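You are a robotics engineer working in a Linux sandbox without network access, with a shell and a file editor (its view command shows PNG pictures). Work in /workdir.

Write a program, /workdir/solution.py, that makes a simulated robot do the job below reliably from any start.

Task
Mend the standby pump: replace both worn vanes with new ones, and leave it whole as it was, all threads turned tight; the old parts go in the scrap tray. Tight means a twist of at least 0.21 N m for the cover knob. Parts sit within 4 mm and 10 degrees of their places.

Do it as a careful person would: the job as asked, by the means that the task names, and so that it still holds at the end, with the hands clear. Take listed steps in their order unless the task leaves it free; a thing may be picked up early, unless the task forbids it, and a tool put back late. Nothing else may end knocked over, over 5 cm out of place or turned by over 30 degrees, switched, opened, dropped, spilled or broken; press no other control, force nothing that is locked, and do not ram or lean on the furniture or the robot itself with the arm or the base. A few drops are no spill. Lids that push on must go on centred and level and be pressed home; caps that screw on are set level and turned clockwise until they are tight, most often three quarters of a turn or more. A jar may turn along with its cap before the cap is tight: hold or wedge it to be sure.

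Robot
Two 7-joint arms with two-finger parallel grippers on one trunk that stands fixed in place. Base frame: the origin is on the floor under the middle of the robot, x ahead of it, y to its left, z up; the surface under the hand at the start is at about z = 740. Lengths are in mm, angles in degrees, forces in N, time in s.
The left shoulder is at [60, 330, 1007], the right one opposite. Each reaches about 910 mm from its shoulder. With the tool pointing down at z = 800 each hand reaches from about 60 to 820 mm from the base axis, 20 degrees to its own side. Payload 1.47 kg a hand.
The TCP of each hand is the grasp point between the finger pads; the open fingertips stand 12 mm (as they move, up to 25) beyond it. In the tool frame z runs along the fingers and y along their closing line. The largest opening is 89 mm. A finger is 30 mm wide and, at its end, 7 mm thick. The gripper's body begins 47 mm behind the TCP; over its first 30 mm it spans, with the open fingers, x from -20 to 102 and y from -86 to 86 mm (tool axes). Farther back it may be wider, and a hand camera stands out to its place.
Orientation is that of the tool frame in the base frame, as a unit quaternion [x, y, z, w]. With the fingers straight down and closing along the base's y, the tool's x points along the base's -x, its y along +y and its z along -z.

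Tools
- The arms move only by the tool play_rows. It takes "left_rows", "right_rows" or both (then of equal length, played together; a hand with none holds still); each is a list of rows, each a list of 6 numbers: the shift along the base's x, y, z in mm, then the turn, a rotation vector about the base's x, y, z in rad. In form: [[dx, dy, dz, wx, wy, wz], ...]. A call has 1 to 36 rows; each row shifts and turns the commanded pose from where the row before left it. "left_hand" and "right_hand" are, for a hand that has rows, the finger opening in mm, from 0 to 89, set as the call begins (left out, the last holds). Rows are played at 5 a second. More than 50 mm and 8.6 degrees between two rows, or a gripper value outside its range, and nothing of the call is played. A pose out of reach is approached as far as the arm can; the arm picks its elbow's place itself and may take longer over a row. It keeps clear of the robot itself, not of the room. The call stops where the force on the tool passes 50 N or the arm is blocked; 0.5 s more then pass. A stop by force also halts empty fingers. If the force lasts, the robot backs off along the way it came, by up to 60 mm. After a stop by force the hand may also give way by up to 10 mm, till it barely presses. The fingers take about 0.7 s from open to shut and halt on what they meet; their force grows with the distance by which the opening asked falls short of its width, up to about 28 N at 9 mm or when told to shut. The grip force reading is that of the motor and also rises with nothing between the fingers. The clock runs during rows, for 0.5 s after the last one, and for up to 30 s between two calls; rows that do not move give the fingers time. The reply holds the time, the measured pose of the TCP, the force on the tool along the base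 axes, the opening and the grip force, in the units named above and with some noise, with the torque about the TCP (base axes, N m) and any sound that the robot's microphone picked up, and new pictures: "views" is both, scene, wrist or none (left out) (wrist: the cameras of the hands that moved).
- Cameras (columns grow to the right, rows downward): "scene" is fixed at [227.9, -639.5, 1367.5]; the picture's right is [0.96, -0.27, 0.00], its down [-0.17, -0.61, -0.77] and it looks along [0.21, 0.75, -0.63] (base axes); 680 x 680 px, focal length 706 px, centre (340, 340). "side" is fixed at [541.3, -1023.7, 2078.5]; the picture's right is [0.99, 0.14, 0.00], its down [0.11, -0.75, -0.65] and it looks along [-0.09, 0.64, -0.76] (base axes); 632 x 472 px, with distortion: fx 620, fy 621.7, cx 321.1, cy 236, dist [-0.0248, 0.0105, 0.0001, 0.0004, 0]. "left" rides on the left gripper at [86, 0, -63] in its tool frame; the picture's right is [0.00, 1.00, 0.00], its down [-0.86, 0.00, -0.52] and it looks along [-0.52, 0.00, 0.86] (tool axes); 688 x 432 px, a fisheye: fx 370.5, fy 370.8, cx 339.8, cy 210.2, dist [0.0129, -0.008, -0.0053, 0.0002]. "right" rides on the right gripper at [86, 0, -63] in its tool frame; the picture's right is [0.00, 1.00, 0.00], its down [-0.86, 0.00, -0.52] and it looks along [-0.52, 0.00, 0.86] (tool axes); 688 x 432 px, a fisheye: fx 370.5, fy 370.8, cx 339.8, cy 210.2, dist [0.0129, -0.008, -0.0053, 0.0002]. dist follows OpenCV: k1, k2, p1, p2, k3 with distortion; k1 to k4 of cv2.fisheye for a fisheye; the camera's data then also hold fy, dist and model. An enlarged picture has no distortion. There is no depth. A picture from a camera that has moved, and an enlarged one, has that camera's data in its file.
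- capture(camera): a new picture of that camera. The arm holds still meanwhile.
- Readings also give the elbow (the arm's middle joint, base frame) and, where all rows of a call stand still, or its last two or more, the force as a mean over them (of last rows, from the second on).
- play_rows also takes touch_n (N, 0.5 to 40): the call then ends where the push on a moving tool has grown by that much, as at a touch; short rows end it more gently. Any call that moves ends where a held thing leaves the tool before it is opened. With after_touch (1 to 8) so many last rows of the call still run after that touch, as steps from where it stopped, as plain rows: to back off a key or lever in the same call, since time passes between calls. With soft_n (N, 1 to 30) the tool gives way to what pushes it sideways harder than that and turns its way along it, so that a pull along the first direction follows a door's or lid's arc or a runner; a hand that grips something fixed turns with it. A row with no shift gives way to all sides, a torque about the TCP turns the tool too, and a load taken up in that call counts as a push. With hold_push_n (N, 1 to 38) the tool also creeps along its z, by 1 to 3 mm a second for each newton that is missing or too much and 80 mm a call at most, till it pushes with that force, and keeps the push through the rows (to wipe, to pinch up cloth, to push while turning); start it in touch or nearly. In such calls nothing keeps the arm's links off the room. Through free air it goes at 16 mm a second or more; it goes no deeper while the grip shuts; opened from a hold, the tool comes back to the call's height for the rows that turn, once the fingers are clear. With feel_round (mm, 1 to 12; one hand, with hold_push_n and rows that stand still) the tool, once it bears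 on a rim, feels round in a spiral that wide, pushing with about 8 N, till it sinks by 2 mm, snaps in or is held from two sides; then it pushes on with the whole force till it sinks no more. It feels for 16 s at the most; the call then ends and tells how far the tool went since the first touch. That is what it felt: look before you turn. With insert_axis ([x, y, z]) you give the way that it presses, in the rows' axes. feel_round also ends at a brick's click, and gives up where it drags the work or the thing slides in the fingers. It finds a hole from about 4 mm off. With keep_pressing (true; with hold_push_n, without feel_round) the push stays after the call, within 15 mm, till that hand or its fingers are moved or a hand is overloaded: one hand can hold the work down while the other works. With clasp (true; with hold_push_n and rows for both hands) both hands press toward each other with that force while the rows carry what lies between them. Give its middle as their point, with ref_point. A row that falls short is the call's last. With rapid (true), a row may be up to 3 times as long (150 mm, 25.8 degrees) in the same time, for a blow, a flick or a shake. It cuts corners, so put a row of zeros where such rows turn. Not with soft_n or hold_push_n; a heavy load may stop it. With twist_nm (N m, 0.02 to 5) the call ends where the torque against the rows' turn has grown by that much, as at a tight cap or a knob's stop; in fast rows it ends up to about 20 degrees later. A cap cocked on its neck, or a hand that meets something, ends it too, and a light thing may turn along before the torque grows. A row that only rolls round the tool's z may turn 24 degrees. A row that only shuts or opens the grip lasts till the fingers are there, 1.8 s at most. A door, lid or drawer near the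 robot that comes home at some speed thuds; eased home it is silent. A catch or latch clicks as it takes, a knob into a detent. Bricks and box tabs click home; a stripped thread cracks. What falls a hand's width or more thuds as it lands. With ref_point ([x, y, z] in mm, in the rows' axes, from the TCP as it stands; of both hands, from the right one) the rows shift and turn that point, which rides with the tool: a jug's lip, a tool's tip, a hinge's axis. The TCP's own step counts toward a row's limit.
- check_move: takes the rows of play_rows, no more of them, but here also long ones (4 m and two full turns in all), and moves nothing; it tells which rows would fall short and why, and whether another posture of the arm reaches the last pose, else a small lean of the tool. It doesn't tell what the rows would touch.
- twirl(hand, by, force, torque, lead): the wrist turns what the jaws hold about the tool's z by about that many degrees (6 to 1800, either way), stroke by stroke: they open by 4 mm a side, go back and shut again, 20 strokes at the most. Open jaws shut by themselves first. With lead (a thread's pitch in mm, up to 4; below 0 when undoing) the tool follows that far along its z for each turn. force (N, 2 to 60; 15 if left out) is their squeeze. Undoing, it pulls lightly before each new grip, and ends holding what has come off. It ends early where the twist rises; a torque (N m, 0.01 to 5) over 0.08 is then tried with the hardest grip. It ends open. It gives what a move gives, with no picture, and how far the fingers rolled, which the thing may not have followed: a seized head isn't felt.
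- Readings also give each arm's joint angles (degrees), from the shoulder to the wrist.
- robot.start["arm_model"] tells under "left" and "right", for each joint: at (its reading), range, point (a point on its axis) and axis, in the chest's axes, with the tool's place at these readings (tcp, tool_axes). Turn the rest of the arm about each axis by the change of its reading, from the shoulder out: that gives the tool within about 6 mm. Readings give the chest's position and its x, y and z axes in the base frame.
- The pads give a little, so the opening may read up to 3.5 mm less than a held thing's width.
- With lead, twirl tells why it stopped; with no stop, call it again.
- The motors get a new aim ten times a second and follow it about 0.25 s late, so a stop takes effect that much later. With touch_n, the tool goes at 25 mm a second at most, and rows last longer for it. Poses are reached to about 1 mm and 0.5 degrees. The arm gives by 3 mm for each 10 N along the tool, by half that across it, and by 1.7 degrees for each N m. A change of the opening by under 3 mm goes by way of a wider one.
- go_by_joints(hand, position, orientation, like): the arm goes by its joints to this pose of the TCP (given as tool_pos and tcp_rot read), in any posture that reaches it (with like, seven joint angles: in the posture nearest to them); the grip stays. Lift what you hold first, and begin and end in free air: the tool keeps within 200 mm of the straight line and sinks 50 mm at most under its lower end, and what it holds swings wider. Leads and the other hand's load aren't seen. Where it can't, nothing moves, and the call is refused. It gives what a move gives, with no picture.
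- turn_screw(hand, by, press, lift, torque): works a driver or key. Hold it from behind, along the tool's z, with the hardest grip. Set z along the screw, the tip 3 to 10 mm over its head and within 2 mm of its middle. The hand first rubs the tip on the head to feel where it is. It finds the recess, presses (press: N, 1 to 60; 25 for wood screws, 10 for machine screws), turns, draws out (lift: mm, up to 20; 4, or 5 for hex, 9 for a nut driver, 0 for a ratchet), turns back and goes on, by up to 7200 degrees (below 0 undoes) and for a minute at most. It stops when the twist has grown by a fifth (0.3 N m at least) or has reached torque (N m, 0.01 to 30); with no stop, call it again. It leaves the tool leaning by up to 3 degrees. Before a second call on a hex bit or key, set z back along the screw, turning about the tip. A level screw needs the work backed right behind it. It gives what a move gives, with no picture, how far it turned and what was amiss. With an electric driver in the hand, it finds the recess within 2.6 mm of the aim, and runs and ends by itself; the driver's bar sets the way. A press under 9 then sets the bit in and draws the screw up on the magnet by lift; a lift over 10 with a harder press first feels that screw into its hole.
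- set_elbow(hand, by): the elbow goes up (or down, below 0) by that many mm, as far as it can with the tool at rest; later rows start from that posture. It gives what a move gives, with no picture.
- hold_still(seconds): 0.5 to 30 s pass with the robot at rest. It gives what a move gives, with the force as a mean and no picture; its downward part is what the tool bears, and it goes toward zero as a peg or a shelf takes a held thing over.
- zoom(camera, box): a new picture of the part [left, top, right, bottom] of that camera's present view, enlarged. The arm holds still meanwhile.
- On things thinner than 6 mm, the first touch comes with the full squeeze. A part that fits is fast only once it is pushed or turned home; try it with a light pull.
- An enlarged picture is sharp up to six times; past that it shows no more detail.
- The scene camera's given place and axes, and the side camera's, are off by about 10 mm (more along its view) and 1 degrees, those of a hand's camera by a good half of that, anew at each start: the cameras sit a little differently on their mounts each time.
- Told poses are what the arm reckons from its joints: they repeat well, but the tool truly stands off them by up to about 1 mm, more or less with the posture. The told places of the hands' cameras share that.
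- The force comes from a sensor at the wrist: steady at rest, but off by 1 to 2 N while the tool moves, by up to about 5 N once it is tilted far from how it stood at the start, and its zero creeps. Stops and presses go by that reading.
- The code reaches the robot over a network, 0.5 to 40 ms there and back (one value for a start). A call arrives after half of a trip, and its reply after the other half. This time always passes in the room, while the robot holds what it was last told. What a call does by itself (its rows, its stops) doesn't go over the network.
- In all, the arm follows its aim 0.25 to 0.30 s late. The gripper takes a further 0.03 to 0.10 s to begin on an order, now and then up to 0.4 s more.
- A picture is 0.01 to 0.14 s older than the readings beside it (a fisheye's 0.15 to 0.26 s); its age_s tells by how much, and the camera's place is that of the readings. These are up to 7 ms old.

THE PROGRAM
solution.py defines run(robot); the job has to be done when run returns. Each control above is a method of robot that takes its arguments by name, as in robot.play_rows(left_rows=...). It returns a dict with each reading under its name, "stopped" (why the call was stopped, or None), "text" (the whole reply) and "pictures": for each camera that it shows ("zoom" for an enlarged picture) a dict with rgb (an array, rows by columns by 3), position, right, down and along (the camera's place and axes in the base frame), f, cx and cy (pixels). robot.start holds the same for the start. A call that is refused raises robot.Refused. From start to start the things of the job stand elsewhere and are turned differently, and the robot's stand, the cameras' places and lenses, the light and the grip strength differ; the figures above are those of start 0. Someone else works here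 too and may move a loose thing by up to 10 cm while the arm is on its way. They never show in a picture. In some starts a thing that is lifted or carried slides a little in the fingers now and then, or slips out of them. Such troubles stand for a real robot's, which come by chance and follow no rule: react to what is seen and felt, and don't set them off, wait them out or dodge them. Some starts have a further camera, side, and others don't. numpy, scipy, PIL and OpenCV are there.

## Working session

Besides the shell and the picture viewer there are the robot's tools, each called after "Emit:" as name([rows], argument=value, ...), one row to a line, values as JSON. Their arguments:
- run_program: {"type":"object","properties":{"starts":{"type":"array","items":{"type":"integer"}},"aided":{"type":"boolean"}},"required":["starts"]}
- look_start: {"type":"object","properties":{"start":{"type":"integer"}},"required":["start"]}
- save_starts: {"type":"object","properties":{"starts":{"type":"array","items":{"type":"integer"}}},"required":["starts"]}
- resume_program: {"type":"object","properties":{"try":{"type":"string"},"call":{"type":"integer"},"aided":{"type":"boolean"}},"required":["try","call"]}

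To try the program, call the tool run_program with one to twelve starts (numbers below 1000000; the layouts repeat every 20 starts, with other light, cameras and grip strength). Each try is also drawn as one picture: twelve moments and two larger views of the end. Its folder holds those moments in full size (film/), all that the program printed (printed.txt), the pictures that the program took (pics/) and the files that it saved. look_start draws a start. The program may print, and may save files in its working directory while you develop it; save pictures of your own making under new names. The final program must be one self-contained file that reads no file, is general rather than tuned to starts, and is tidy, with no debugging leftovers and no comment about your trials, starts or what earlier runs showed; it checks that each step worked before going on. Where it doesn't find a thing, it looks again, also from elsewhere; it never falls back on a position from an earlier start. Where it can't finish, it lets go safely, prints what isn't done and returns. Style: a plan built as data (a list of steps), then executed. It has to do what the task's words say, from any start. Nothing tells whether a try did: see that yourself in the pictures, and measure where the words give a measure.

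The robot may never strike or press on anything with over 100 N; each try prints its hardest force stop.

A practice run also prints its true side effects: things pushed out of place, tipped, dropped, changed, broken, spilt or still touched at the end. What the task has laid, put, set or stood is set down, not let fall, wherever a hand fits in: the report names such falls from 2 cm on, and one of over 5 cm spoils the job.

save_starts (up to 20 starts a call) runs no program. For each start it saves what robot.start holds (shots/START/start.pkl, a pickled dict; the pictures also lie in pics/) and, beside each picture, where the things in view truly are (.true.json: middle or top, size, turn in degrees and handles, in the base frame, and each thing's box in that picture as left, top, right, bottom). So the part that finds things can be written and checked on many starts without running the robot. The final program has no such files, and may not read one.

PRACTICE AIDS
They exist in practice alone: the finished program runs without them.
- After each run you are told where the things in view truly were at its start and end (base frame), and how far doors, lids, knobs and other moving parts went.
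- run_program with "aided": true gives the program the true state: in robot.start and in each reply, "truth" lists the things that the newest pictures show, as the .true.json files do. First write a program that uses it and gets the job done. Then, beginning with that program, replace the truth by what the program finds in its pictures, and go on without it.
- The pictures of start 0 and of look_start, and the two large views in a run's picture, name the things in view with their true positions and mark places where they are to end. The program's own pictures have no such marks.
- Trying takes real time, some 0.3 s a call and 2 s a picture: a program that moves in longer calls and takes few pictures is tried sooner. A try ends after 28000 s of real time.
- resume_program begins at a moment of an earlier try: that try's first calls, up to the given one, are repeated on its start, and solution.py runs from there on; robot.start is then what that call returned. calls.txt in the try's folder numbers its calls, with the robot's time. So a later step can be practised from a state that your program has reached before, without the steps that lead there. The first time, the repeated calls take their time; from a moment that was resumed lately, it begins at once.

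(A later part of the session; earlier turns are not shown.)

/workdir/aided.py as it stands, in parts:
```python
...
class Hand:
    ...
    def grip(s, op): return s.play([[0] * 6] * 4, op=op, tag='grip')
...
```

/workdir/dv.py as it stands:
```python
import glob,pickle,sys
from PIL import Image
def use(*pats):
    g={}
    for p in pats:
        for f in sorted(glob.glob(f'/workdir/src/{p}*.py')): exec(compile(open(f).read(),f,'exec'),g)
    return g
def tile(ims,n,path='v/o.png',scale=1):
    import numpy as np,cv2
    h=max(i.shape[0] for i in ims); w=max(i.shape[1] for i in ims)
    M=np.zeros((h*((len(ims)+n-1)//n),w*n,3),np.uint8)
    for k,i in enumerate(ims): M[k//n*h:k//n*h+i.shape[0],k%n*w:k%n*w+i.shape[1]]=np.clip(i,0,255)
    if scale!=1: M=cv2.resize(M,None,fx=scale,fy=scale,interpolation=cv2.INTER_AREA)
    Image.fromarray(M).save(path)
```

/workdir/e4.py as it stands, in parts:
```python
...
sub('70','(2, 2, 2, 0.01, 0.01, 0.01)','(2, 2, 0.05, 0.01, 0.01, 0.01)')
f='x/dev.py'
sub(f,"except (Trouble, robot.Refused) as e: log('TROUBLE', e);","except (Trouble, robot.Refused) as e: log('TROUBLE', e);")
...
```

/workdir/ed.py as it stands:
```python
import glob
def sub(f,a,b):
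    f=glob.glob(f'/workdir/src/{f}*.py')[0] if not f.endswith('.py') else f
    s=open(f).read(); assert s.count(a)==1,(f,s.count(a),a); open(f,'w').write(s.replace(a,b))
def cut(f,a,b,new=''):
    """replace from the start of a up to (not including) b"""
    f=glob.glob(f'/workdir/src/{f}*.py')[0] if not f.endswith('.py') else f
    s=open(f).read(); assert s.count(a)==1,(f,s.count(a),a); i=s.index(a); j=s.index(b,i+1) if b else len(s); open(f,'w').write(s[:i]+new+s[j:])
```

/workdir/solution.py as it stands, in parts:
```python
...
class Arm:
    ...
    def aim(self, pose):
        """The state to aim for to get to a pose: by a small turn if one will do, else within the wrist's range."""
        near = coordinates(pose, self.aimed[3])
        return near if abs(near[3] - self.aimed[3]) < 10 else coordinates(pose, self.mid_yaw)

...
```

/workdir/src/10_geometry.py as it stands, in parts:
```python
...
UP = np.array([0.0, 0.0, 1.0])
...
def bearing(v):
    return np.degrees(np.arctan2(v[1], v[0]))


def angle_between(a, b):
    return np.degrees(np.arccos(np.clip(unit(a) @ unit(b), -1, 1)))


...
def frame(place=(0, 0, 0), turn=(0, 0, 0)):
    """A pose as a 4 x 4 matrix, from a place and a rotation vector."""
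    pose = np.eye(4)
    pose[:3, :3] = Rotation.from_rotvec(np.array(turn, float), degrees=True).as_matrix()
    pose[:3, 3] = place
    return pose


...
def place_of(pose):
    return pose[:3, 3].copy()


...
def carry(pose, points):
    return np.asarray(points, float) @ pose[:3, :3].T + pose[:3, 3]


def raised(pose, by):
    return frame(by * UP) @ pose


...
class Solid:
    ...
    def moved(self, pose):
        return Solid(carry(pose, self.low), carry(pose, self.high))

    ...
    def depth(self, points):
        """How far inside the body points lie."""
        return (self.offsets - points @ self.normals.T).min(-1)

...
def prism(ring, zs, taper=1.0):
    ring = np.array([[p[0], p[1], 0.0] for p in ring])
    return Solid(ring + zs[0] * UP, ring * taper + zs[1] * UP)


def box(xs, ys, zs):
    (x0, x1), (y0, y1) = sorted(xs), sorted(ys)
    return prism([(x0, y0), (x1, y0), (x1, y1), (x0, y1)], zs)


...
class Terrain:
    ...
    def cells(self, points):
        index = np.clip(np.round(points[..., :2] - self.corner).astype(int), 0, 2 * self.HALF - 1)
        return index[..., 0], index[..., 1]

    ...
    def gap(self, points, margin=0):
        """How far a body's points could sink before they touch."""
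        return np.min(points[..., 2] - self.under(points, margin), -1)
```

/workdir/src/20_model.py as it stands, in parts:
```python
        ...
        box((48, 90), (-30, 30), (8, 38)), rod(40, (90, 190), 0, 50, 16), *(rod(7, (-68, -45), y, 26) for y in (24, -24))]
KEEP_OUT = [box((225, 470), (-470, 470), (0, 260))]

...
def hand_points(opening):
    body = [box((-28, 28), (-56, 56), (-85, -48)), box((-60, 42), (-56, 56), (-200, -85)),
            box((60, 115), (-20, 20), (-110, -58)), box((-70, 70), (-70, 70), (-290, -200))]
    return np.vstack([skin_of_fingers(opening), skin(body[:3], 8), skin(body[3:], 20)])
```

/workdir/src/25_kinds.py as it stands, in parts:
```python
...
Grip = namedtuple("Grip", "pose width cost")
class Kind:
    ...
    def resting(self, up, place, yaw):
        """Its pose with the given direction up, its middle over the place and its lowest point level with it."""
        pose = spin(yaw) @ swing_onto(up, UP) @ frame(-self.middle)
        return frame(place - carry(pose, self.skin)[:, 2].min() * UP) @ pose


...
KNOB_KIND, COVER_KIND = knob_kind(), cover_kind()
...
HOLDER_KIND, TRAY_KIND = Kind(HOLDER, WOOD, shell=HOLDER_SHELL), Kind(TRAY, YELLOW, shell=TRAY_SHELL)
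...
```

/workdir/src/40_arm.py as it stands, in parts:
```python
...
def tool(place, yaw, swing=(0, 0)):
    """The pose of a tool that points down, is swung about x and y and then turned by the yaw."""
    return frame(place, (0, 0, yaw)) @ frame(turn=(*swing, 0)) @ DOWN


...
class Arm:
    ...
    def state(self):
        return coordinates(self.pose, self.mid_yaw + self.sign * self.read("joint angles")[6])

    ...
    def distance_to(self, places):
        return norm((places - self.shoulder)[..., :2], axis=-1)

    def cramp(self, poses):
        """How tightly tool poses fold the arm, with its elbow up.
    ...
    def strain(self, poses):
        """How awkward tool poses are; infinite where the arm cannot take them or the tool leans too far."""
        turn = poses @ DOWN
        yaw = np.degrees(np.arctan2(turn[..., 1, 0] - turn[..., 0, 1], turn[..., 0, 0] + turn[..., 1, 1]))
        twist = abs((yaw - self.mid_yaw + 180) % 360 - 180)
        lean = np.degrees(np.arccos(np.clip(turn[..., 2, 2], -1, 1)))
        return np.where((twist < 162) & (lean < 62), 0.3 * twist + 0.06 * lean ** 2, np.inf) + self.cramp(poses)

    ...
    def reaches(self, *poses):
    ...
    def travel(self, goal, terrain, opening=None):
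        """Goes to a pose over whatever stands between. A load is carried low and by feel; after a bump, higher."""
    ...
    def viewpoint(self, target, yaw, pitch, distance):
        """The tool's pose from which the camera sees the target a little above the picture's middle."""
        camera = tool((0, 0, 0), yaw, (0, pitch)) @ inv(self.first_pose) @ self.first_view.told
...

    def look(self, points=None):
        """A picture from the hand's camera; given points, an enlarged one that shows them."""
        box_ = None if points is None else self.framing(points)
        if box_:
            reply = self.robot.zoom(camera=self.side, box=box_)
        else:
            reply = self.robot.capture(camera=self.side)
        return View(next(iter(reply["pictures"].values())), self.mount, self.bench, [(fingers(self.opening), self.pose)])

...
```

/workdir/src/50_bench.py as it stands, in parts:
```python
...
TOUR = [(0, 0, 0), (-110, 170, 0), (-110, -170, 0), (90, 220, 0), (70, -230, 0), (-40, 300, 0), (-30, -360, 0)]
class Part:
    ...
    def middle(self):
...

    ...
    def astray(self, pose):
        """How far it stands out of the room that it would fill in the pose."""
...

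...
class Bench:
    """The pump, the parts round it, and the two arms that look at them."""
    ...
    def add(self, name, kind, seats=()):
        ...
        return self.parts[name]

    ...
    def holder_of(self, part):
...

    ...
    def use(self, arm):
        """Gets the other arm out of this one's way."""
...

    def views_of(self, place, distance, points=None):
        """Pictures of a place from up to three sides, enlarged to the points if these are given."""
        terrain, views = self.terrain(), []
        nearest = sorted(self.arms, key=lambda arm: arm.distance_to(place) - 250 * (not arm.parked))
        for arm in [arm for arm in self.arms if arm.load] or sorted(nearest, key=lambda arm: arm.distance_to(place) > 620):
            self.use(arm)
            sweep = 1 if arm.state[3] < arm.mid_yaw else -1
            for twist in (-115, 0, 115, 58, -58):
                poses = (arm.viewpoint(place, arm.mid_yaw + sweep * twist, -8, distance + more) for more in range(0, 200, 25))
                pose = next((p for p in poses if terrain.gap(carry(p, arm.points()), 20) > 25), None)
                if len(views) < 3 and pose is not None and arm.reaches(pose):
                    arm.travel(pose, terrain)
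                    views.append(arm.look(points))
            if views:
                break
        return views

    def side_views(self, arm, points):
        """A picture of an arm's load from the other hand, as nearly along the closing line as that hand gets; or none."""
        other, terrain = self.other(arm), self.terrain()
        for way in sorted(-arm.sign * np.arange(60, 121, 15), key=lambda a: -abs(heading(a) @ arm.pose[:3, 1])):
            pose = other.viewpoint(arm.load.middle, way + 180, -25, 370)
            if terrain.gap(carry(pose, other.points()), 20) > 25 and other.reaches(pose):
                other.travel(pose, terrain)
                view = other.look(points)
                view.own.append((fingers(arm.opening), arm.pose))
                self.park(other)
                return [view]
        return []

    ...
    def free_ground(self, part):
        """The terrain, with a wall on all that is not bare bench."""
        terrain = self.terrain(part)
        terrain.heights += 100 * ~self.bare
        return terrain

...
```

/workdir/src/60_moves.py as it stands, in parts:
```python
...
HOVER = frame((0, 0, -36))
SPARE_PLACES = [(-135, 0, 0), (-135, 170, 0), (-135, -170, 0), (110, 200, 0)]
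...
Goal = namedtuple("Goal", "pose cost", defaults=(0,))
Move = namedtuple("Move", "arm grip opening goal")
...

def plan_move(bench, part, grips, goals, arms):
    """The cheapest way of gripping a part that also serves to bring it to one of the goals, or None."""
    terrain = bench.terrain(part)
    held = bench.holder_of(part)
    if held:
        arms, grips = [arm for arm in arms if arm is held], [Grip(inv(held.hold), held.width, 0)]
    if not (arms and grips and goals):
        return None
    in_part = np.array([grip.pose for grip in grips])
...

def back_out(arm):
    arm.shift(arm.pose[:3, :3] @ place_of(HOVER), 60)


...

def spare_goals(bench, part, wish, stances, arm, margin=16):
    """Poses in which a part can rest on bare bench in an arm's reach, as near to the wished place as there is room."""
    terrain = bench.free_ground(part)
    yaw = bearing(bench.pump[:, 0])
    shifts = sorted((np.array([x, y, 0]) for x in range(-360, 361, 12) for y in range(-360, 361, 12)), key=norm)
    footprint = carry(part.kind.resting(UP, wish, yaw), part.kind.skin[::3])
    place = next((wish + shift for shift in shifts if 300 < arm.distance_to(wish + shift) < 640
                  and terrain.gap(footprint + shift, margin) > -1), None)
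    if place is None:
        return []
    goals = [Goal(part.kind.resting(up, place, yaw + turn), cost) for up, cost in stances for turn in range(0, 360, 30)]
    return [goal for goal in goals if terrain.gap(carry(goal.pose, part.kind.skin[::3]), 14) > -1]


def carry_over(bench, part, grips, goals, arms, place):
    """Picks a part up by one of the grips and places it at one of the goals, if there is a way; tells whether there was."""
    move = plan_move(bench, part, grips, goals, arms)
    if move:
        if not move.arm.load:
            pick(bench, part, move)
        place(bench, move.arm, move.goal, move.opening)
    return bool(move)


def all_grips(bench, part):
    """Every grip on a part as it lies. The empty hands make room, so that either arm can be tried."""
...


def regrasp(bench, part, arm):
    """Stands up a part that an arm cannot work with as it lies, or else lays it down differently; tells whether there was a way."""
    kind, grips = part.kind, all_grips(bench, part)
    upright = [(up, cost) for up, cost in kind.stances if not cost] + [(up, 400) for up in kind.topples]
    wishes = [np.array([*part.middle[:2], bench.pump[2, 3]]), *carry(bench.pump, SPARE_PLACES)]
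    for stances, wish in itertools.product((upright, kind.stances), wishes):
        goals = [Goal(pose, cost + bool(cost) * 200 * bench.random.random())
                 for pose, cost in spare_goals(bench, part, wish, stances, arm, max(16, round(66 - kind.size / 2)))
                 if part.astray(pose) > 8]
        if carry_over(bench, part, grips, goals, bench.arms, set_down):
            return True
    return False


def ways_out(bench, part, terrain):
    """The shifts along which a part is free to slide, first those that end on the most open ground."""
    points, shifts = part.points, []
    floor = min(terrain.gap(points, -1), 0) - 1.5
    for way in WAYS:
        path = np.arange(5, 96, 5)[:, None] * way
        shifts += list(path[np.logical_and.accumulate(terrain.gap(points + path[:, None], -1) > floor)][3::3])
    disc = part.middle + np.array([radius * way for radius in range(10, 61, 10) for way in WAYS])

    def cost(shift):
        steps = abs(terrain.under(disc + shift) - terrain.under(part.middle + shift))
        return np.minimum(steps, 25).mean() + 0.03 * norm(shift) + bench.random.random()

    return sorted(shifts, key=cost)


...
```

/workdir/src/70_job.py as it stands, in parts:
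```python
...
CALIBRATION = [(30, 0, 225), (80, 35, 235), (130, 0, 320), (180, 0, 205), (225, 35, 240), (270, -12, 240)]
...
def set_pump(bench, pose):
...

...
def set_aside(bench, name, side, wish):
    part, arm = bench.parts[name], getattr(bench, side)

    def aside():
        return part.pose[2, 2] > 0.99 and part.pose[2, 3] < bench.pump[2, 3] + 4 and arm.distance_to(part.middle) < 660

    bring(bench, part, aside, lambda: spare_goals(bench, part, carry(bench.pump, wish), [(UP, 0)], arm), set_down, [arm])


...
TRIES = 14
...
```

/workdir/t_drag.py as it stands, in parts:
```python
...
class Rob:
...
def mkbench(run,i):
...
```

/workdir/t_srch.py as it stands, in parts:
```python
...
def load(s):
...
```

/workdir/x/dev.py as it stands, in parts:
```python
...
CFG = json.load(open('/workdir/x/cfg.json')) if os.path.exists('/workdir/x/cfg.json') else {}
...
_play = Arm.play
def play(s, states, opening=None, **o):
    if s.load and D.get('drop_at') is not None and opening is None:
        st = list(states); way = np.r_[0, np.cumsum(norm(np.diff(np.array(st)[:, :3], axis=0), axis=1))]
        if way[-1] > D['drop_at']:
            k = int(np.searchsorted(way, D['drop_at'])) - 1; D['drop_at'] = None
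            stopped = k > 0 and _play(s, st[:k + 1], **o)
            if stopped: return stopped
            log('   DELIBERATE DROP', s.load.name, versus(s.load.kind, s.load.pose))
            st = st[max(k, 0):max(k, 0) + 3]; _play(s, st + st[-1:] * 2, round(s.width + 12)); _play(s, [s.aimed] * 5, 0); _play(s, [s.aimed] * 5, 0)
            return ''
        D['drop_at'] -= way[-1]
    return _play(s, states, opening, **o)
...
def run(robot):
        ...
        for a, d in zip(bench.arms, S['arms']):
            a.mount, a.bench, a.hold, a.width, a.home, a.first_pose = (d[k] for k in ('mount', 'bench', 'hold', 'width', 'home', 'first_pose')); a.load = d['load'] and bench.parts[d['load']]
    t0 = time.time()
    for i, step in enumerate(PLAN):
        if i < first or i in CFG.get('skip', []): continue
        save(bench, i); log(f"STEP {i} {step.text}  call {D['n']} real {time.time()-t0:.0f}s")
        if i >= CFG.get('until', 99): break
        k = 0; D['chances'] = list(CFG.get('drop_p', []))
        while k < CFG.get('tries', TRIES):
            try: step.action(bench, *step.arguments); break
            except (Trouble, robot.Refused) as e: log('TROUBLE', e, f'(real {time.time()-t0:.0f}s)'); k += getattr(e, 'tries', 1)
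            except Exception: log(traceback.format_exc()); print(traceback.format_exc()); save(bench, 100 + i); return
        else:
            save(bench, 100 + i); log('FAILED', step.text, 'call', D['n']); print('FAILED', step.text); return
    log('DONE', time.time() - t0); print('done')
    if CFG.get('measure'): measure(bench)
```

```bash
cd /workdir; python3 - <<'E'
from ed import *
cut('60','''def regrasp(''','''def ways_out''','''def regrasp(bench, part, arm):
    """Stands up a part that an arm cannot work with as it lies, or else lays it down anew; tells whether there was a way."""
    kind, grips, terrain = part.kind, all_grips(bench, part), bench.terrain(part)
    upright = [(up, cost) for up, cost in kind.stances if not cost] + [(up, 400) for up in kind.topples]
    righting = [grip for grip in grips if min(angle_between(-grip.pose[:3, 2], up) for up, _ in upright) < 60]
    wishes = [np.array([*part.middle[:2], bench.pump[2, 3]]), *carry(bench.pump, SPARE_PLACES)]

    def goals(stances, penalty):
        return [Goal(pose, cost + 150 * k + penalty(pose)) for k, wish in enumerate(wishes)
                for pose, cost in spare_goals(bench, part, wish, stances, arm, max(16, round(66 - kind.size / 2)))
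                if part.astray(pose) > 8]

    def awkwardness(pose):
        """How hard it would be to stand the part up from a pose; chance keeps it from going to and fro."""
        strains = arm.strain(pose @ np.reshape([grip.pose for grip in righting], (-1, 4, 4)))
        free = (strains[g] for g in np.argsort(strains)[:min(np.isfinite(strains).sum(), 20)]
                if has_room(terrain, pose @ righting[g].pose, righting[g].width, round(righting[g].width + 15), 8))
        return 3 * next(free, 700) + 100 * bench.random.random()

    return (carry_over(bench, part, grips, goals(upright, lambda pose: 0), bench.arms, set_down)
            or carry_over(bench, part, grips, goals(kind.stances, awkwardness), bench.arms, set_down))


''')
cut('60','''def plan_move(''','''def back_out''','''def has_room(terrain, pose, width, opening, margin=1):
    """Whether the hand is clear of the ground in a pose, both open and shut to the width."""
    return all(terrain.gap(carry(pose, hand_points(o)), margin) > 0 for o in (round(width), opening))


def pierces(part, grip_pose, opening):
    points = carry(grip_pose, hand_points(opening))
    return any(solid.depth(points).max() > 0 for solid in part.kind.shell)


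def plan_move(bench, part, grips, goals, arms):
    """The cheapest way of gripping a part that also serves to bring it to one of the goals, or None."""
    terrain, held = bench.terrain(part), bench.holder_of(part)
    if held:
        arms, grips = [arm for arm in arms if arm is held], [Grip(inv(held.hold), held.width, 0)]

    def opening_for(grip):
        return next((o for o in (round(grip.width + 15), round(grip.width + 8)) if held or (
            has_room(terrain, part.pose @ grip.pose, grip.width, o) and not pierces(part, grip.pose, o))), None)

    grips = list(filter(opening_for, grips))
    if not (arms and grips and goals):
        return None
    openings, in_part = list(map(opening_for, grips)), np.array([grip.pose for grip in grips])
    picks, places = part.pose @ in_part, np.array([goal.pose for goal in goals]) @ in_part[:, None]
    turns = 20 * norm(places[..., :3, :3] - picks[:, None, :3, :3], axis=(-1, -2))
    whims = 80 * part.misses * bench.random.random(len(grips))
    fixed = turns + np.add.outer([grip.cost for grip in grips] + whims, [goal.cost for goal in goals])
    costs = np.array([fixed + arm.strain(places) + (0 if held else arm.strain(picks)[:, None]) + 100 * (arm is not arms[0])
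                      for arm in arms])

    @functools.lru_cache(None)
    def pick_reached(a, g):
        return bool(held) or arms[a].reaches(picks[g] @ HOVER, picks[g])

    refusals = 0
    for index in np.argsort(costs, axis=None)[:min(np.isfinite(costs).sum(), 20000)]:
        a, g, k = np.unravel_index(index, costs.shape)
        if has_room(terrain, places[g, k], grips[g].width, openings[g]) and pick_reached(a, g):
            if arms[a].reaches(raised(picks[g], 40), raised(places[g, k], 40), places[g, k]):
                return Move(arms[a], grips[g], openings[g], goals[k].pose)
            refusals += 1
            if refusals > 40:
                break
    return None


''')
E
python3 t_plan.py 028_start200:38 028_start219:50 028_start213:34,28 028_start206:17 028_start212:24 2>&1 | tail -30; python3 t_plan.py 028_start213:28 028_start216:11 028_start207:140
```

```text
028_start200:38 [561.  162.6 772.7] z axis [-3.1 -4.7 -8.2]
    none 865 x 546 1.0s
    865 x 156 left w 11 c 390 pick [525.2 191.  812.2  65.1  -1.4   6.6] place [539.9 283.8 801.6  34.3  -8.9  -1.1] tilt 145 0.9s
    896 x 546 left w 35 c 300 pick [546.5 197.  815.9 144.5  51.4 -23.5] place [561.1 178.5 828.5   0.1  60.    0.1] tilt 30 1.2s
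2
028_start219:50 [492.5  61.7 772.5] z axis [ 3.2 -4.7 -8.2]
    none 1027 x 533 3.4s
    1027 x 161 left w 11 c 345 pick [456.9  39.2 816.6 145.3 -20.2  -6.8] place [504.   80.5 800.4 182.6   9.  -18.7] tilt 145 3.1s
    none 1132 x 533 3.5s
    1132 x 160 left w 11 c 345 pick [504.   80.5 800.4 182.6   9.  -18.7] place [532.3  81.3 800.4 212.6  17.1 -11.7] tilt 145 3.3s
    1140 x 533 left w 35 c 300 pick [518.2 177.3 812.5 152.  -59.9   8.6] place [501.6  79.3 830.7 158.2  59.5 -14. ] tilt 30 4.9s
3
Traceback (most recent call last):
  File "/workdir/t_plan.py", line 18, in <module>
    run,i=a.split(':'); b,part=mkbench(run,int(i))
                                           ~~~^^^
ValueError: invalid literal for int() with base 10: '34,28'
028_start213:28 [ 433.3 -186.8  762.2] z axis [  0.   0. -10.]
    none 784 x 60 3.6s
    784 x 1560 right w 32 c 302 pick [ 437.  -206.8  767.   -79.6   54.1   10. ] place [ 448.9 -181.1  774.2 -240.2   36.4   20.9] tilt 83 6.7s
    323 x 60 right w 32 c 260 pick [ 425.9 -149.6  774.8 -246.5  -23.3  -27.3] place [ 449.6 -191.   795.7 -255.2   48.1   12.7] tilt 0 1.2s
2
028_start216:11 [256.7 268.8 763. ] z axis [ -0.    0.2 -10. ]
    none 814 x 60 4.1s
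    814 x 1560 left w 32 c 237 pick [258.5 288.3 767.   85.  -54.8   5. ] place [291.2 131.  773.6  75.2  39.6 -10.4] tilt 83 9.5s
    322 x 60 left w 32 c 149 pick [298.4 158.5 767.   75.2 -53.2  14. ] place [295.2 127.6 785.7 105.2  27.    7.4] tilt 0 1.8s
2
028_start207:140 [ 348.2 -163.1  767. ] z axis [ 0.2  3.7 -9.3]
    none 703 x 60 3.4s
    703 x 1560 right w 32 c 231 pick [ 340.  -147.1  775.4  -69.6  -16.9  -17. ] place [ 354.9 -212.4  773.3  -65.9   42.6   38.2] tilt 83 6.2s
    316 x 60 left w 32 c 149 pick [ 339.2 -195.7  769.3  300.2  -28.5  -16.6] place [ 335.8 -211.2  781.5  180.2    0.2  -50. ] tilt 0 1.6s
2
```

```bash
cd /workdir; cat > t_plan2.py <<'E'
from t_plan import *
b,part=mkbench('028_start219',50); part.pose=pickle.load(open('v/pose_028_start219_50.pkl','rb'))
regrasp(b,part,b.left); T=b.terrain(part)
for g in COVER_KIND.spare_grips[-48:]:
    p=part.pose@g.pose
    for a in b.arms:
        if np.isfinite(a.strain(p)): print(a.side,a.aim(p),a.strain(p),a.strain(p@HOVER),a.strain(raised(p,40)),has_room(T,p,35,50,8),pierces(part,g.pose,50))
E
python3 t_plan2.py
```

```text
    none 1027 x 533 4.3s
    1027 x 161 left w 11 c 345 pick [456.9  39.2 816.6 145.3 -20.2  -6.8] place [504.   80.5 800.4 182.6   9.  -18.7] tilt 145 4.2s
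left [539.8 170.7 812.5 122.  -47.6  37.4] 228.3925595357437 228.3925595357437 228.3925595357437 False False
left [539.8 170.7 812.5 302.  -47.6  37.4] 265.57605447197705 265.57605447197705 265.57605447197705 False False
left [548.1 158.8 815.9 113.9 -32.3  46.4] 202.6317147057787 202.6317147057787 202.6317147057787 False False
left [548.1 158.8 815.9 293.9 -32.3  46.4] 234.97866934380457 234.97866934380457 234.97866934380457 False False
```

```bash
cd /workdir; python3 - <<'E'
import json,glob,numpy as np
np.set_printoptions(precision=0,suppress=True,linewidth=200)
for s in range(20):
    T={}
    for f in glob.glob(f'shots/{s}/**/*.true.json',recursive=True):
        d=json.load(open(f)); d=d if isinstance(d,list) else d.get('things',d)
        for t in d: T.setdefault(t['name'],t)
    c=lambda t:np.array(t.get('centre',t.get('top')))
    P=c(T['pump cover'])*(1,1,0)+(0,0,740)
    print(s,P[:2],*(f"| {n} {c(t)-P} {t.get('size')} y{t.get('yaw')}" for n,t in T.items() if n=='leaflet'), [ (n,list((c(t)-P)[:2].round())) for n,t in T.items() if n not in('leaflet','pump cover','cover knob','carbon vane','scrap tray','tin','loupe')])
E
ls runs/028_start219 | head; ls runs/028_start219/film | head -3
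```

```text
0 [420.  10.] | leaflet [314. -45. 133.] [420.0, 193.0, 265.0] y-90.0 []
1 [420.  10.] []
2 [420.  10.] []
3 [420.  10.] []
4 [420.  10.] []
5 [420.  10.] | leaflet [338. -48. 133.] [420.0, 193.0, 265.0] y-90.0 []
6 [470. 110.] | leaflet [325.  41. 133.] [420.0, 193.0, 265.0] y-83.0 []
7 [420. -40.] | leaflet [340.  12. 133.] [420.0, 193.0, 265.0] y-88.0 []
8 [420.  10.] []
9 [420.  10.] []
10 [420.  10.] | leaflet [335.  34. 133.] [420.0, 193.0, 265.0] y-86.0 []
11 [420. 110.] | leaflet [338.  82. 133.] [420.0, 193.0, 265.0] y-88.0 []
12 [470. 110.] []
13 [420.  10.] | leaflet [318.  98. 133.] [420.0, 193.0, 265.0] y-83.0 []
14 [420. -90.] | leaflet [327.  -5. 133.] [420.0, 193.0, 265.0] y-92.0 []
15 [420.  10.] []
16 [420.  60.] | leaflet [323. -18. 133.] [420.0, 193.0, 265.0] y-93.0 []
17 [420.  10.] []
18 [420.  10.] []
19 [420. -90.] []
calls.txt
film
film.png
fit1.pkl
fit10.pkl
fit100.pkl
fit101.pkl
fit102.pkl
fit103.pkl
fit104.pkl
00_0s.png
01_21s.png
02_72s.png
```

View /workdir/start0/pics/000_scene.png

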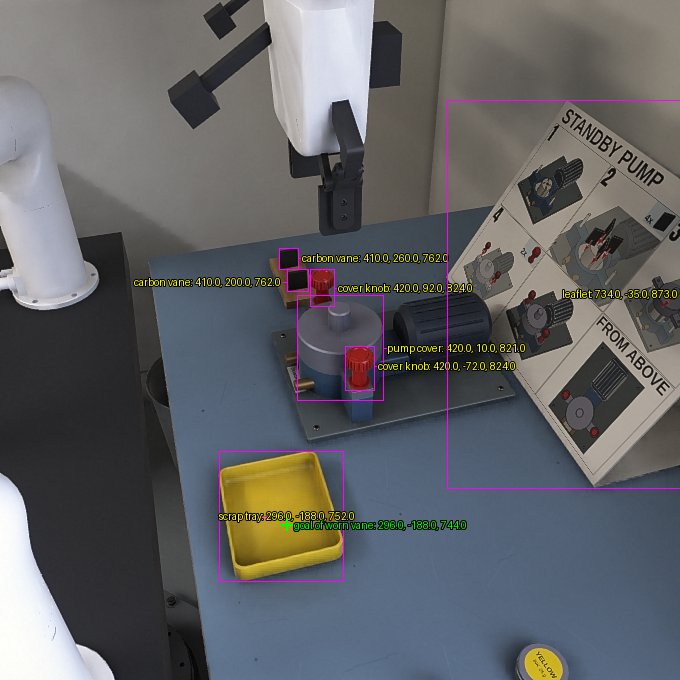

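```bash
cd /workdir; python3 - <<'E'
from dv import *
import numpy as np
ims=[pickle.load(open(f'shots/{s}/start.pkl','rb'))['pictures']['scene']['rgb'] for s in (1,2,3,4,8,9,12,15,17,18,19,13)]
tile(ims,4,scale=.45)
E
```

```text
(no output)
```

View /workdir/v/o.png

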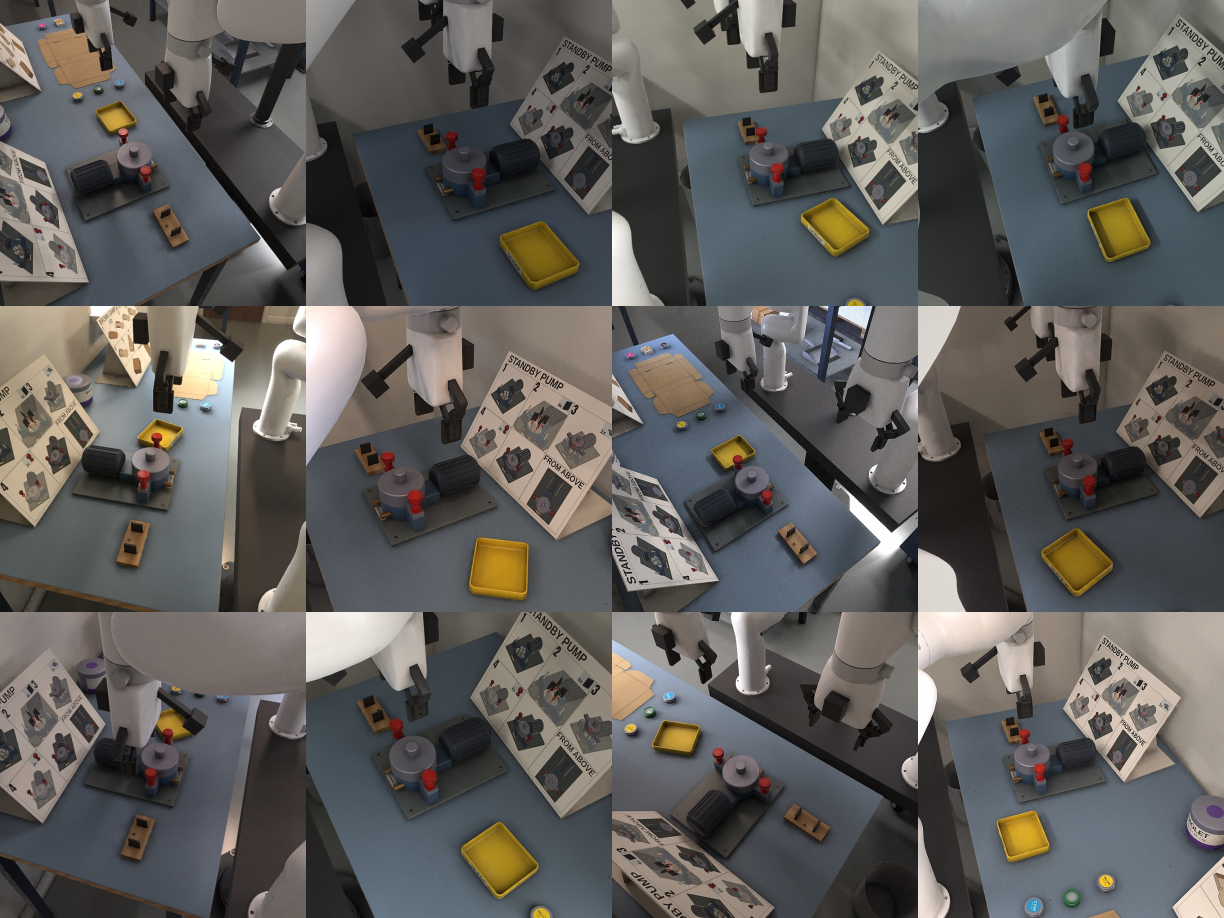

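```bash
cd /workdir; python3 - <<'E'
from ed import *
sub('20','''KEEP_OUT = [box((225, 470), (-470, 470), (0, 260))]''','''KEEP_OUT = [prism([(218, 0), (470, 0), (470, 270), (310, 270)], (-470, 470)).moved(frame(turn=(90, 0, 0)))]''')
cut('50','''    def views_of(''','''    def side_views''','''    def views_of(self, place, distance, points=None):
        """Pictures of a place from up to three sides, enlarged to the points if these are given."""
        terrain, views = self.terrain(), []
        lookouts = {arm: arm.lookouts(place, distance, terrain) for arm in [arm for arm in self.arms if arm.load] or self.arms}
        for arm in sorted(lookouts, key=lambda arm: arm.distance_to(place) + 250 * arm.parked - 500 * min(len(lookouts[arm]), 3)):
            for pose in lookouts[arm]:
                if len(views) < 3 and self.use(arm).reaches(pose):
                    arm.travel(pose, terrain)
                    views.append(arm.look(points))
            if views:
                break
        return views

''')
sub('40','''    def look(self, points=None):''','''    def lookouts(self, target, distance, terrain):
        """Viewpoints all round a target that the arm can take, as near to the distance as there is room."""
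        sweep, found = 1 if self.state[3] < self.mid_yaw else -1, []
        for twist in (-115, 0, 115, 58, -58):
            poses = (self.viewpoint(target, self.mid_yaw + sweep * twist, -8, distance + more) for more in range(0, 200, 25))
            found += itertools.islice((pose for pose in poses if terrain.gap(carry(pose, self.points()), 20) > 25), 1)
        return [pose for pose in found if np.isfinite(self.cramp(pose))]

    def look(self, points=None):''')
sub('x/dev.py','''            st = st[max(k, 0):max(k, 0) + 3]; _play(s, st + st[-1:] * 2, round(s.width + 12)); _play(s, [s.aimed] * 5, 0); _play(s, [s.aimed] * 5, 0)
            return \'\'''','''            rest = st[max(k, 0) + 3:]; st = st[max(k, 0):max(k, 0) + 3]; _play(s, st + st[-1:] * 2, round(s.width + 12)); _play(s, [s.aimed] * 5, 0); _play(s, [s.aimed] * 5, 0)
            return _play(s, [s.aimed, *rest], **o) if rest else \'\'''')
sub('x/dev.py','''        while k < CFG.get('tries', TRIES):''','''        while k < CFG.get('tries', TRIES) and time.time() - t0 < CFG.get('cap', 4200):''')
E
python3 t_plan.py 028_start200:38 028_start219:50;  cat > t_main.py <<'E'
from t_drag import *
b=Bench(Rob())
for P in [(420,10),(470,110),(420,-40),(420,110),(420,-90),(420,60)]:
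    b.pump=frame((*P,740)); b.parts={}; set_pump(b,b.pump); b.add('holder',HOLDER_KIND,[b.pump@frame((-10,220,0))]); T=b.terrain(); print(P)
    for a in b.arms:
        print('  ',a.side,'calib',[float(a.cramp(a.viewpoint(carry(b.pump,80*UP),a.sign*y,p,d)).round()) for y,p,d in CALIBRATION],
          'looks',{n:len(a.lookouts(carry(b.pump,p),d,T)) for n,p,d in [('rotor',(0,0,77),160),('v1',(-10,190,22),167),('v2',(-10,250,22),167),('hold',(-10,220,7),220),('tray',(-124,-198,12),245),('tray2',(116,-250,12),245),('lk',(-75,145,22),167),*((k,t,300) for k,t in enumerate(TOUR))]},
          'grips',[float(a.cramp(b.pump@tool(p,0)).round()) for p in [(-75,145,52),(-75,145,88),(-10,250,53),(-10,250,130),(-35,250,53),(125,240,66),(0,-82,114),(0,82,114),(0,-145,52),(-124,-198,50)]])
E
python3 t_main.py
```

```text
028_start200:38 [561.  162.6 772.7] z axis [-3.1 -4.7 -8.2]
    none 1077 x 543 2.0s
    1077 x 165 left w 11 c 345 pick [526.5 185.4 817.6  79.7 -13.9  16.6] place [516.2 211.2 807.7 137.  -14.1 -14.2] tilt 145 2.0s
    none 1124 x 543 4.1s
    1124 x 164 left w 11 c 345 pick [581.8 281.4 806.7 137.  -14.1 -14.2] place [577.4 288.8 796.1 149.3 -20.2  -8.3] tilt 145 4.4s
    none 1105 x 543 4.5s
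    1105 x 164 left w 11 c 345 pick [585.3 282.  803.3 135.5 -17.1 -10.8] place [541.4 276.  813.8 183.2   9.2 -18.6] tilt 145 3.5s
    none 1141 x 543 3.4s
    1141 x 164 left w 11 c 390 pick [554.6 181.5 801.6 184.3   8.3  -3.6] place [528.9 191.8 801.6 154.3   5.4  -7.2] tilt 145 3.3s
    none 1143 x 543 3.5s
    1143 x 164 left w 11 c 390 pick [528.9 191.8 801.6 154.3   5.4  -7.2] place [521.2 210.7 812.2 134.9  -6.6  -0.1] tilt 145 3.3s
-2
028_start219:50 [492.5  61.7 772.5] z axis [ 3.2 -4.7 -8.2]
    none 1027 x 533 4.7s
    1027 x 161 left w 11 c 345 pick [456.9  39.2 816.6 145.3 -20.2  -6.8] place [504.   80.5 800.4 182.6   9.  -18.7] tilt 145 4.4s
    none 1132 x 533 3.5s
    1132 x 160 left w 11 c 345 pick [504.   80.5 800.4 182.6   9.  -18.7] place [532.3  81.3 800.4 212.6  17.1 -11.7] tilt 145 3.4s
    1140 x 533 left w 35 c 300 pick [518.2 177.3 812.5 152.  -59.9   8.6] place [501.6  79.3 830.7 158.2  59.5 -14. ] tilt 30 3.7s
3
(420, 10)
   left calib [0.0, 0.0, 0.0, 0.0, 0.0, 0.0] looks {'rotor': 5, 'v1': 5, 'v2': 5, 'hold': 5, 'tray': 5, 'tray2': 1, 'lk': 5, 0: 5, 1: 5, 2: 5, 3: 5, 4: 1, 5: 5, 6: 1} grips [20.0, 13.0, 0.0, 0.0, 21.0, 0.0, 0.0, 0.0, 0.0, 0.0]
   right calib [0.0, 0.0, 0.0, 0.0, 0.0, 0.0] looks {'rotor': 5, 'v1': 5, 'v2': 5, 'hold': 3, 'tray': 5, 'tray2': 5, 'lk': 5, 0: 5, 1: 5, 2: 5, 3: 1, 4: 5, 5: 1, 6: 5} grips [0.0, 0.0, 0.0, 0.0, 0.0, inf, 0.0, 0.0, 0.0, inf]
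(470, 110)
   left calib [0.0, 0.0, 0.0, 0.0, 0.0, 0.0] looks {'rotor': 5, 'v1': 5, 'v2': 5, 'hold': 5, 'tray': 5, 'tray2': 2, 'lk': 5, 0: 5, 1: 5, 2: 5, 3: 5, 4: 2, 5: 5, 6: 1} grips [11.0, 4.0, 0.0, 0.0, 0.0, 0.0, 0.0, 0.0, 0.0, 0.0]
   right calib [0.0, 0.0, 0.0, 0.0, 0.0, 0.0] looks {'rotor': 5, 'v1': 0, 'v2': 0, 'hold': 0, 'tray': 5, 'tray2': 4, 'lk': 5, 0: 4, 1: 2, 2: 5, 3: 0, 4: 5, 5: 0, 6: 5} grips [0.0, 0.0, inf, inf, inf, inf, 0.0, 0.0, 0.0, 0.0]
(420, -40)
   left calib [0.0, 0.0, 0.0, 0.0, 0.0, 0.0] looks {'rotor': 5, 'v1': 5, 'v2': 5, 'hold': 5, 'tray': 5, 'tray2': 0, 'lk': 5, 0: 5, 1: 5, 2: 5, 3: 5, 4: 1, 5: 5, 6: 0} grips [0.0, 0.0, 0.0, 0.0, 8.0, 0.0, 0.0, 0.0, 0.0, 0.0]
   right calib [0.0, 0.0, 0.0, 0.0, 0.0, 0.0] looks {'rotor': 5, 'v1': 5, 'v2': 5, 'hold': 5, 'tray': 4, 'tray2': 5, 'lk': 5, 0: 5, 1: 5, 2: 5, 3: 2, 4: 5, 5: 3, 6: 5} grips [0.0, 0.0, 0.0, 0.0, 0.0, 0.0, 0.0, 0.0, 0.0, inf]
(420, 110)
   left calib [0.0, 0.0, 0.0, 0.0, 0.0, 0.0] looks {'rotor': 5, 'v1': 5, 'v2': 5, 'hold': 5, 'tray': 5, 'tray2': 2, 'lk': 5, 0: 5, 1: 4, 2: 5, 3: 5, 4: 3, 5: 4, 6: 3} grips [59.0, 51.0, 3.0, 0.0, 27.0, 0.0, 0.0, 0.0, 0.0, 0.0]
   right calib [0.0, 0.0, 0.0, 0.0, 0.0, 0.0] looks {'rotor': 5, 'v1': 1, 'v2': 0, 'hold': 1, 'tray': 5, 'tray2': 5, 'lk': 5, 0: 5, 1: 3, 2: 5, 3: 0, 4: 5, 5: 0, 6: 5} grips [0.0, 0.0, inf, inf, inf, inf, 0.0, 0.0, 0.0, 16.0]
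(420, -90)
   left calib [0.0, 0.0, 0.0, 0.0, 0.0, 0.0] looks {'rotor': 5, 'v1': 5, 'v2': 5, 'hold': 5, 'tray': 3, 'tray2': 0, 'lk': 5, 0: 5, 1: 5, 2: 3, 3: 5, 4: 1, 5: 5, 6: 0} grips [0.0, 0.0, 0.0, 0.0, 0.0, 0.0, 0.0, 0.0, 0.0, 0.0]
   right calib [0.0, 0.0, 0.0, 0.0, 0.0, 0.0] looks {'rotor': 5, 'v1': 5, 'v2': 5, 'hold': 5, 'tray': 4, 'tray2': 5, 'lk': 5, 0: 5, 1: 5, 2: 4, 3: 3, 4: 5, 5: 3, 6: 5} grips [0.0, 0.0, 0.0, 0.0, 0.0, 0.0, 0.0, 0.0, 0.0, inf]
(420, 60)
   left calib [0.0, 0.0, 0.0, 0.0, 0.0, 0.0] looks {'rotor': 5, 'v1': 5, 'v2': 5, 'hold': 5, 'tray': 5, 'tray2': 2, 'lk': 5, 0: 5, 1: 4, 2: 5, 3: 5, 4: 3, 5: 4, 6: 1} grips [43.0, 35.0, 3.0, 0.0, 28.0, 0.0, 0.0, 0.0, 0.0, 0.0]
   right calib [0.0, 0.0, 0.0, 0.0, 0.0, 0.0] looks {'rotor': 5, 'v1': 5, 'v2': 1, 'hold': 3, 'tray': 5, 'tray2': 5, 'lk': 5, 0: 5, 1: 3, 2: 5, 3: 1, 4: 5, 5: 1, 6: 5} grips [0.0, 0.0, inf, inf, 0.0, inf, 0.0, 0.0, 0.0, 50.0]
```

```bash
cd /workdir; python3 - <<'E'
from ed import *
cut('60','''def spare_goals(''','''def carry_over''','''def spare_goals(bench, part, wishes, stances, arm, margin=16):
    """Poses in which a part can rest on bare bench in an arm's reach, each as near to a wished place as there is room."""
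    terrain, goals = bench.free_ground(part), []
    grid = np.array(sorted(itertools.product(range(-360, 361, 12), range(-360, 361, 12), [0]), key=norm))
    for (up, cost), turn in itertools.product(stances, range(0, 360, 30)):
        pose = part.kind.resting(up, np.zeros(3), bearing(bench.pump[:, 0]) + turn)
        footprint = 6 * np.unique(np.round(carry(pose, part.kind.skin) * (1 - UP) / 6), axis=0)
        for rank, wish in enumerate(wishes):
            places = (wish + grid)[abs(arm.distance_to(wish + grid) - 470) < 170]
            free = (place for some in np.array_split(places, 40) for place in some[terrain.gap(footprint + some[:, None], margin) > -1])
            goals += [Goal(frame(place) @ pose, cost + 150 * rank + 0.2 * norm(place - wish)) for place in itertools.islice(free, 1)]
    return goals


''')
cut('60','''    def goals(stances, penalty):''','''    def awkwardness''','''    def goals(stances, penalty):
        spares = spare_goals(bench, part, wishes, stances, arm, max(16, round(66 - kind.size / 2)))
        return [Goal(pose, cost + penalty(pose)) for pose, cost in spares if part.astray(pose) > 8]

''')
sub('70','spare_goals(bench, part, carry(bench.pump, wish), [(UP, 0)], arm)','spare_goals(bench, part, carry(bench.pump, [wish]), [(UP, 0)], arm)')
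E
time python3 t_plan.py 028_start200:38 028_start219:50 028_start213:28 028_start216:11
```

```text
028_start200:38 [561.  162.6 772.7] z axis [-3.1 -4.7 -8.2]
    1077 x 1500 left w 35 c 300 pick [535.1 132.7 815.9 144.1  43.  -35.5] place [527.4 492.9 810.2 165.1 -58.   15.4] tilt 30 3.2s
1
028_start219:50 [492.5  61.7 772.5] z axis [ 3.2 -4.7 -8.2]
    none 1027 x 1500 3.8s
    1027 x 480 left w 11 c 345 pick [512.8 114.3 795.8 145.3 -20.2  -6.8] place [556.7 143.3 813.8 152.6  -1.5 -20.7] tilt 145 3.7s
    none 1148 x 1500 6.1s
    1148 x 479 left w 11 c 390 pick [520.   55.3 801.6 153.7   5.3  -7.3] place [529.7  81.4 812.2 164.3  -5.7  -3.3] tilt 145 5.6s
    none 1139 x 1500 6.3s
    1139 x 478 left w 11 c 390 pick [529.7  81.4 812.2 164.3  -5.7  -3.3] place [520.   79.3 801.6 153.7   5.3  -7.3] tilt 145 5.6s
    none 1148 x 1500 5.9s
    1148 x 479 left w 11 c 390 pick [520.   79.3 801.6 153.7   5.3  -7.3] place [529.7  81.4 812.2 164.3  -5.7  -3.3] tilt 145 4.9s
    none 1139 x 1500 5.8s
    1139 x 478 left w 11 c 390 pick [529.7  81.4 812.2 164.3  -5.7  -3.3] place [552.9  87.4 812.2 194.3  -3.3  -5.7] tilt 145 5.4s
-2
028_start213:28 [ 433.3 -186.8  762.2] z axis [  0.   0. -10.]
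    none 784 x 60 4.1s
    784 x 1560 right w 32 c 302 pick [ 437.  -206.8  767.   -79.6   54.1   10. ] place [ 460.9 -169.1  774.2 -240.2   36.4   20.9] tilt 83 8.6s
    none 327 x 60 1.4s
    327 x 1524 left w 32 c 196 pick [ 448.7 -155.8  770.7  117.9    7.   -13.2] place [ 450.3 -154.2  770.7  151.7  -13.1    7.1] tilt 83 2.2s
    296 x 60 right w 32 c 149 pick [ 444.1 -155.1  769.7  -30.2  -11.1  -19. ] place [ 457.3 -175.9  779.   -90.2   61.    -0.2] tilt 0 1.4s
3
028_start216:11 [256.7 268.8 763. ] z axis [ -0.    0.2 -10. ]
    none 814 x 60 5.3s
    814 x 1560 left w 32 c 237 pick [258.5 288.3 767.   85.  -54.8   5. ] place [285.  129.1 773.6 225.2 -29.1  28.8] tilt 83 9.6s
    333 x 60 left w 32 c 149 pick [266.3 110.2 768.6 225.2  31.2 -31. ] place [288.8 132.9 784.1 225.2 -27.7  27.5] tilt 0 1.9s
2
real	5m3.768s
user	5m36.118s
sys	0m3.241s
```

```bash
cd /workdir; python3 - <<'E'
from ed import *
sub('50','''        terrain.heights += 100 * ~self.bare
''','''        terrain.heights[~self.bare] = terrain.level + 100
''')
E
cat > t_plan2.py <<'E'
from t_plan import *
b,part=mkbench('028_start219',50); part.pose=pickle.load(open('v/pose_028_start219_50.pkl','rb'))
T=b.terrain(part); kind=part.kind; t=time.time()
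wishes = [np.array([*part.middle[:2], b.pump[2, 3]]), *carry(b.pump, SPARE_PLACES)]
gs=spare_goals(b,part,wishes,kind.stances[1:6],b.left); print(len(gs),time.time()-t)
H=np.clip((b.free_ground(part).heights-740)*2+40,0,255).astype(np.uint8); im=cv2.cvtColor(H,cv2.COLOR_GRAY2RGB)
for go in gs:
    r,c=T.cells(place_of(go.pose)); cv2.circle(im,(int(c),int(r)),2,(255,0,0),-1)
    for g in COVER_KIND.spare_grips[-48:]:
        p=go.pose@g.pose
        for a in b.arms:
            if np.isfinite(a.strain(p)) and has_room(T,p,35,50,1):
                print(round(go.cost),place_of(go.pose)-place_of(b.pump),a.side,a.aim(p),round(float(a.strain(p))),has_room(T,p,35,50,8)); break
        else: continue
        break
tile([im[::-1,::-1]],1,scale=.7)
E
python3 t_plan2.py | sort -n | head -20
```

```text
181 5.397518873214722
910 [126.1 191.3  58.8] right [490.3 118.7 812.5 -92.9 -23.4 -55.9] 237 False
911 [101.3 216.3  58.8] left [522.5  69.8 815.9  -6.1  56.3   4.8] 239 True
912 [102.  215.9  58.8] left [472.9  96.6 815.9 293.9  32.3 -46.4] 235 False
912 [104.7 216.4  58.8] left [536.7  71.6 817.2  13.   53.7  11.7] 223 True
912 [114.3 203.7  58.8] right [ 547.3   59.   816.8 -162.6   54.2   11.3] 188 False
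912 [126.  194.7  58.8] right [ 503.4  144.7  813.1 -119.8  -44.9  -39.7] 224 True
913 [113.3 204.3  58.8] right [ 491.8  155.   814.7 -124.   -43.5  -38.2] 209 True
915 [100.2 214.1  58.8] right [ 470.9  153.5  817.2 -120.5  -27.9  -47.4] 190 True
915 [101.  205.8  58.8] right [ 481.9  159.4  813.1 -151.1  -40.4  -44.2] 216 True
915 [101.9 218.1  58.8] right [ 473.4  159.3  815.9 -114.8  -33.   -45.9] 202 True
915 [102.4 220.5  58.8] right [ 472.9  160.9  814.5 -110.5  -34.   -47.1] 215 True
915 [102.6 223.   58.8] right [ 472.1  162.5  812.8 -106.3  -35.1  -48.9] 231 True
915 [114.  194.7  58.8] left [533.4 162.8 814.5 169.6 -57.9  -5. ] 209 True
916 [104.4 205.9  58.8] left [522.6 173.6 815.9 173.9 -56.3  -4.8] 199 True
917 [ 84.4 222.4  58.8] left [518.2 189.3 812.5 152.  -59.9   8.6] 221 True
917 [ 97.1 222.2  58.8] right [ 468.6  163.5  816.2 -129.1  -27.7  -48.9] 196 True
917 [ 98.8 224.1  58.8] right [ 463.4  151.1  814.7 -116.9  -12.2  -56.6] 211 False
921 [115.6 263.6  58.8] left [495.2 133.  814.7 146.   38.2 -43.5] 202 True
927 [104.1 300.3  58.8] left [539.9 156.5 817.2  16.1  52.7  15.9] 222 True
```

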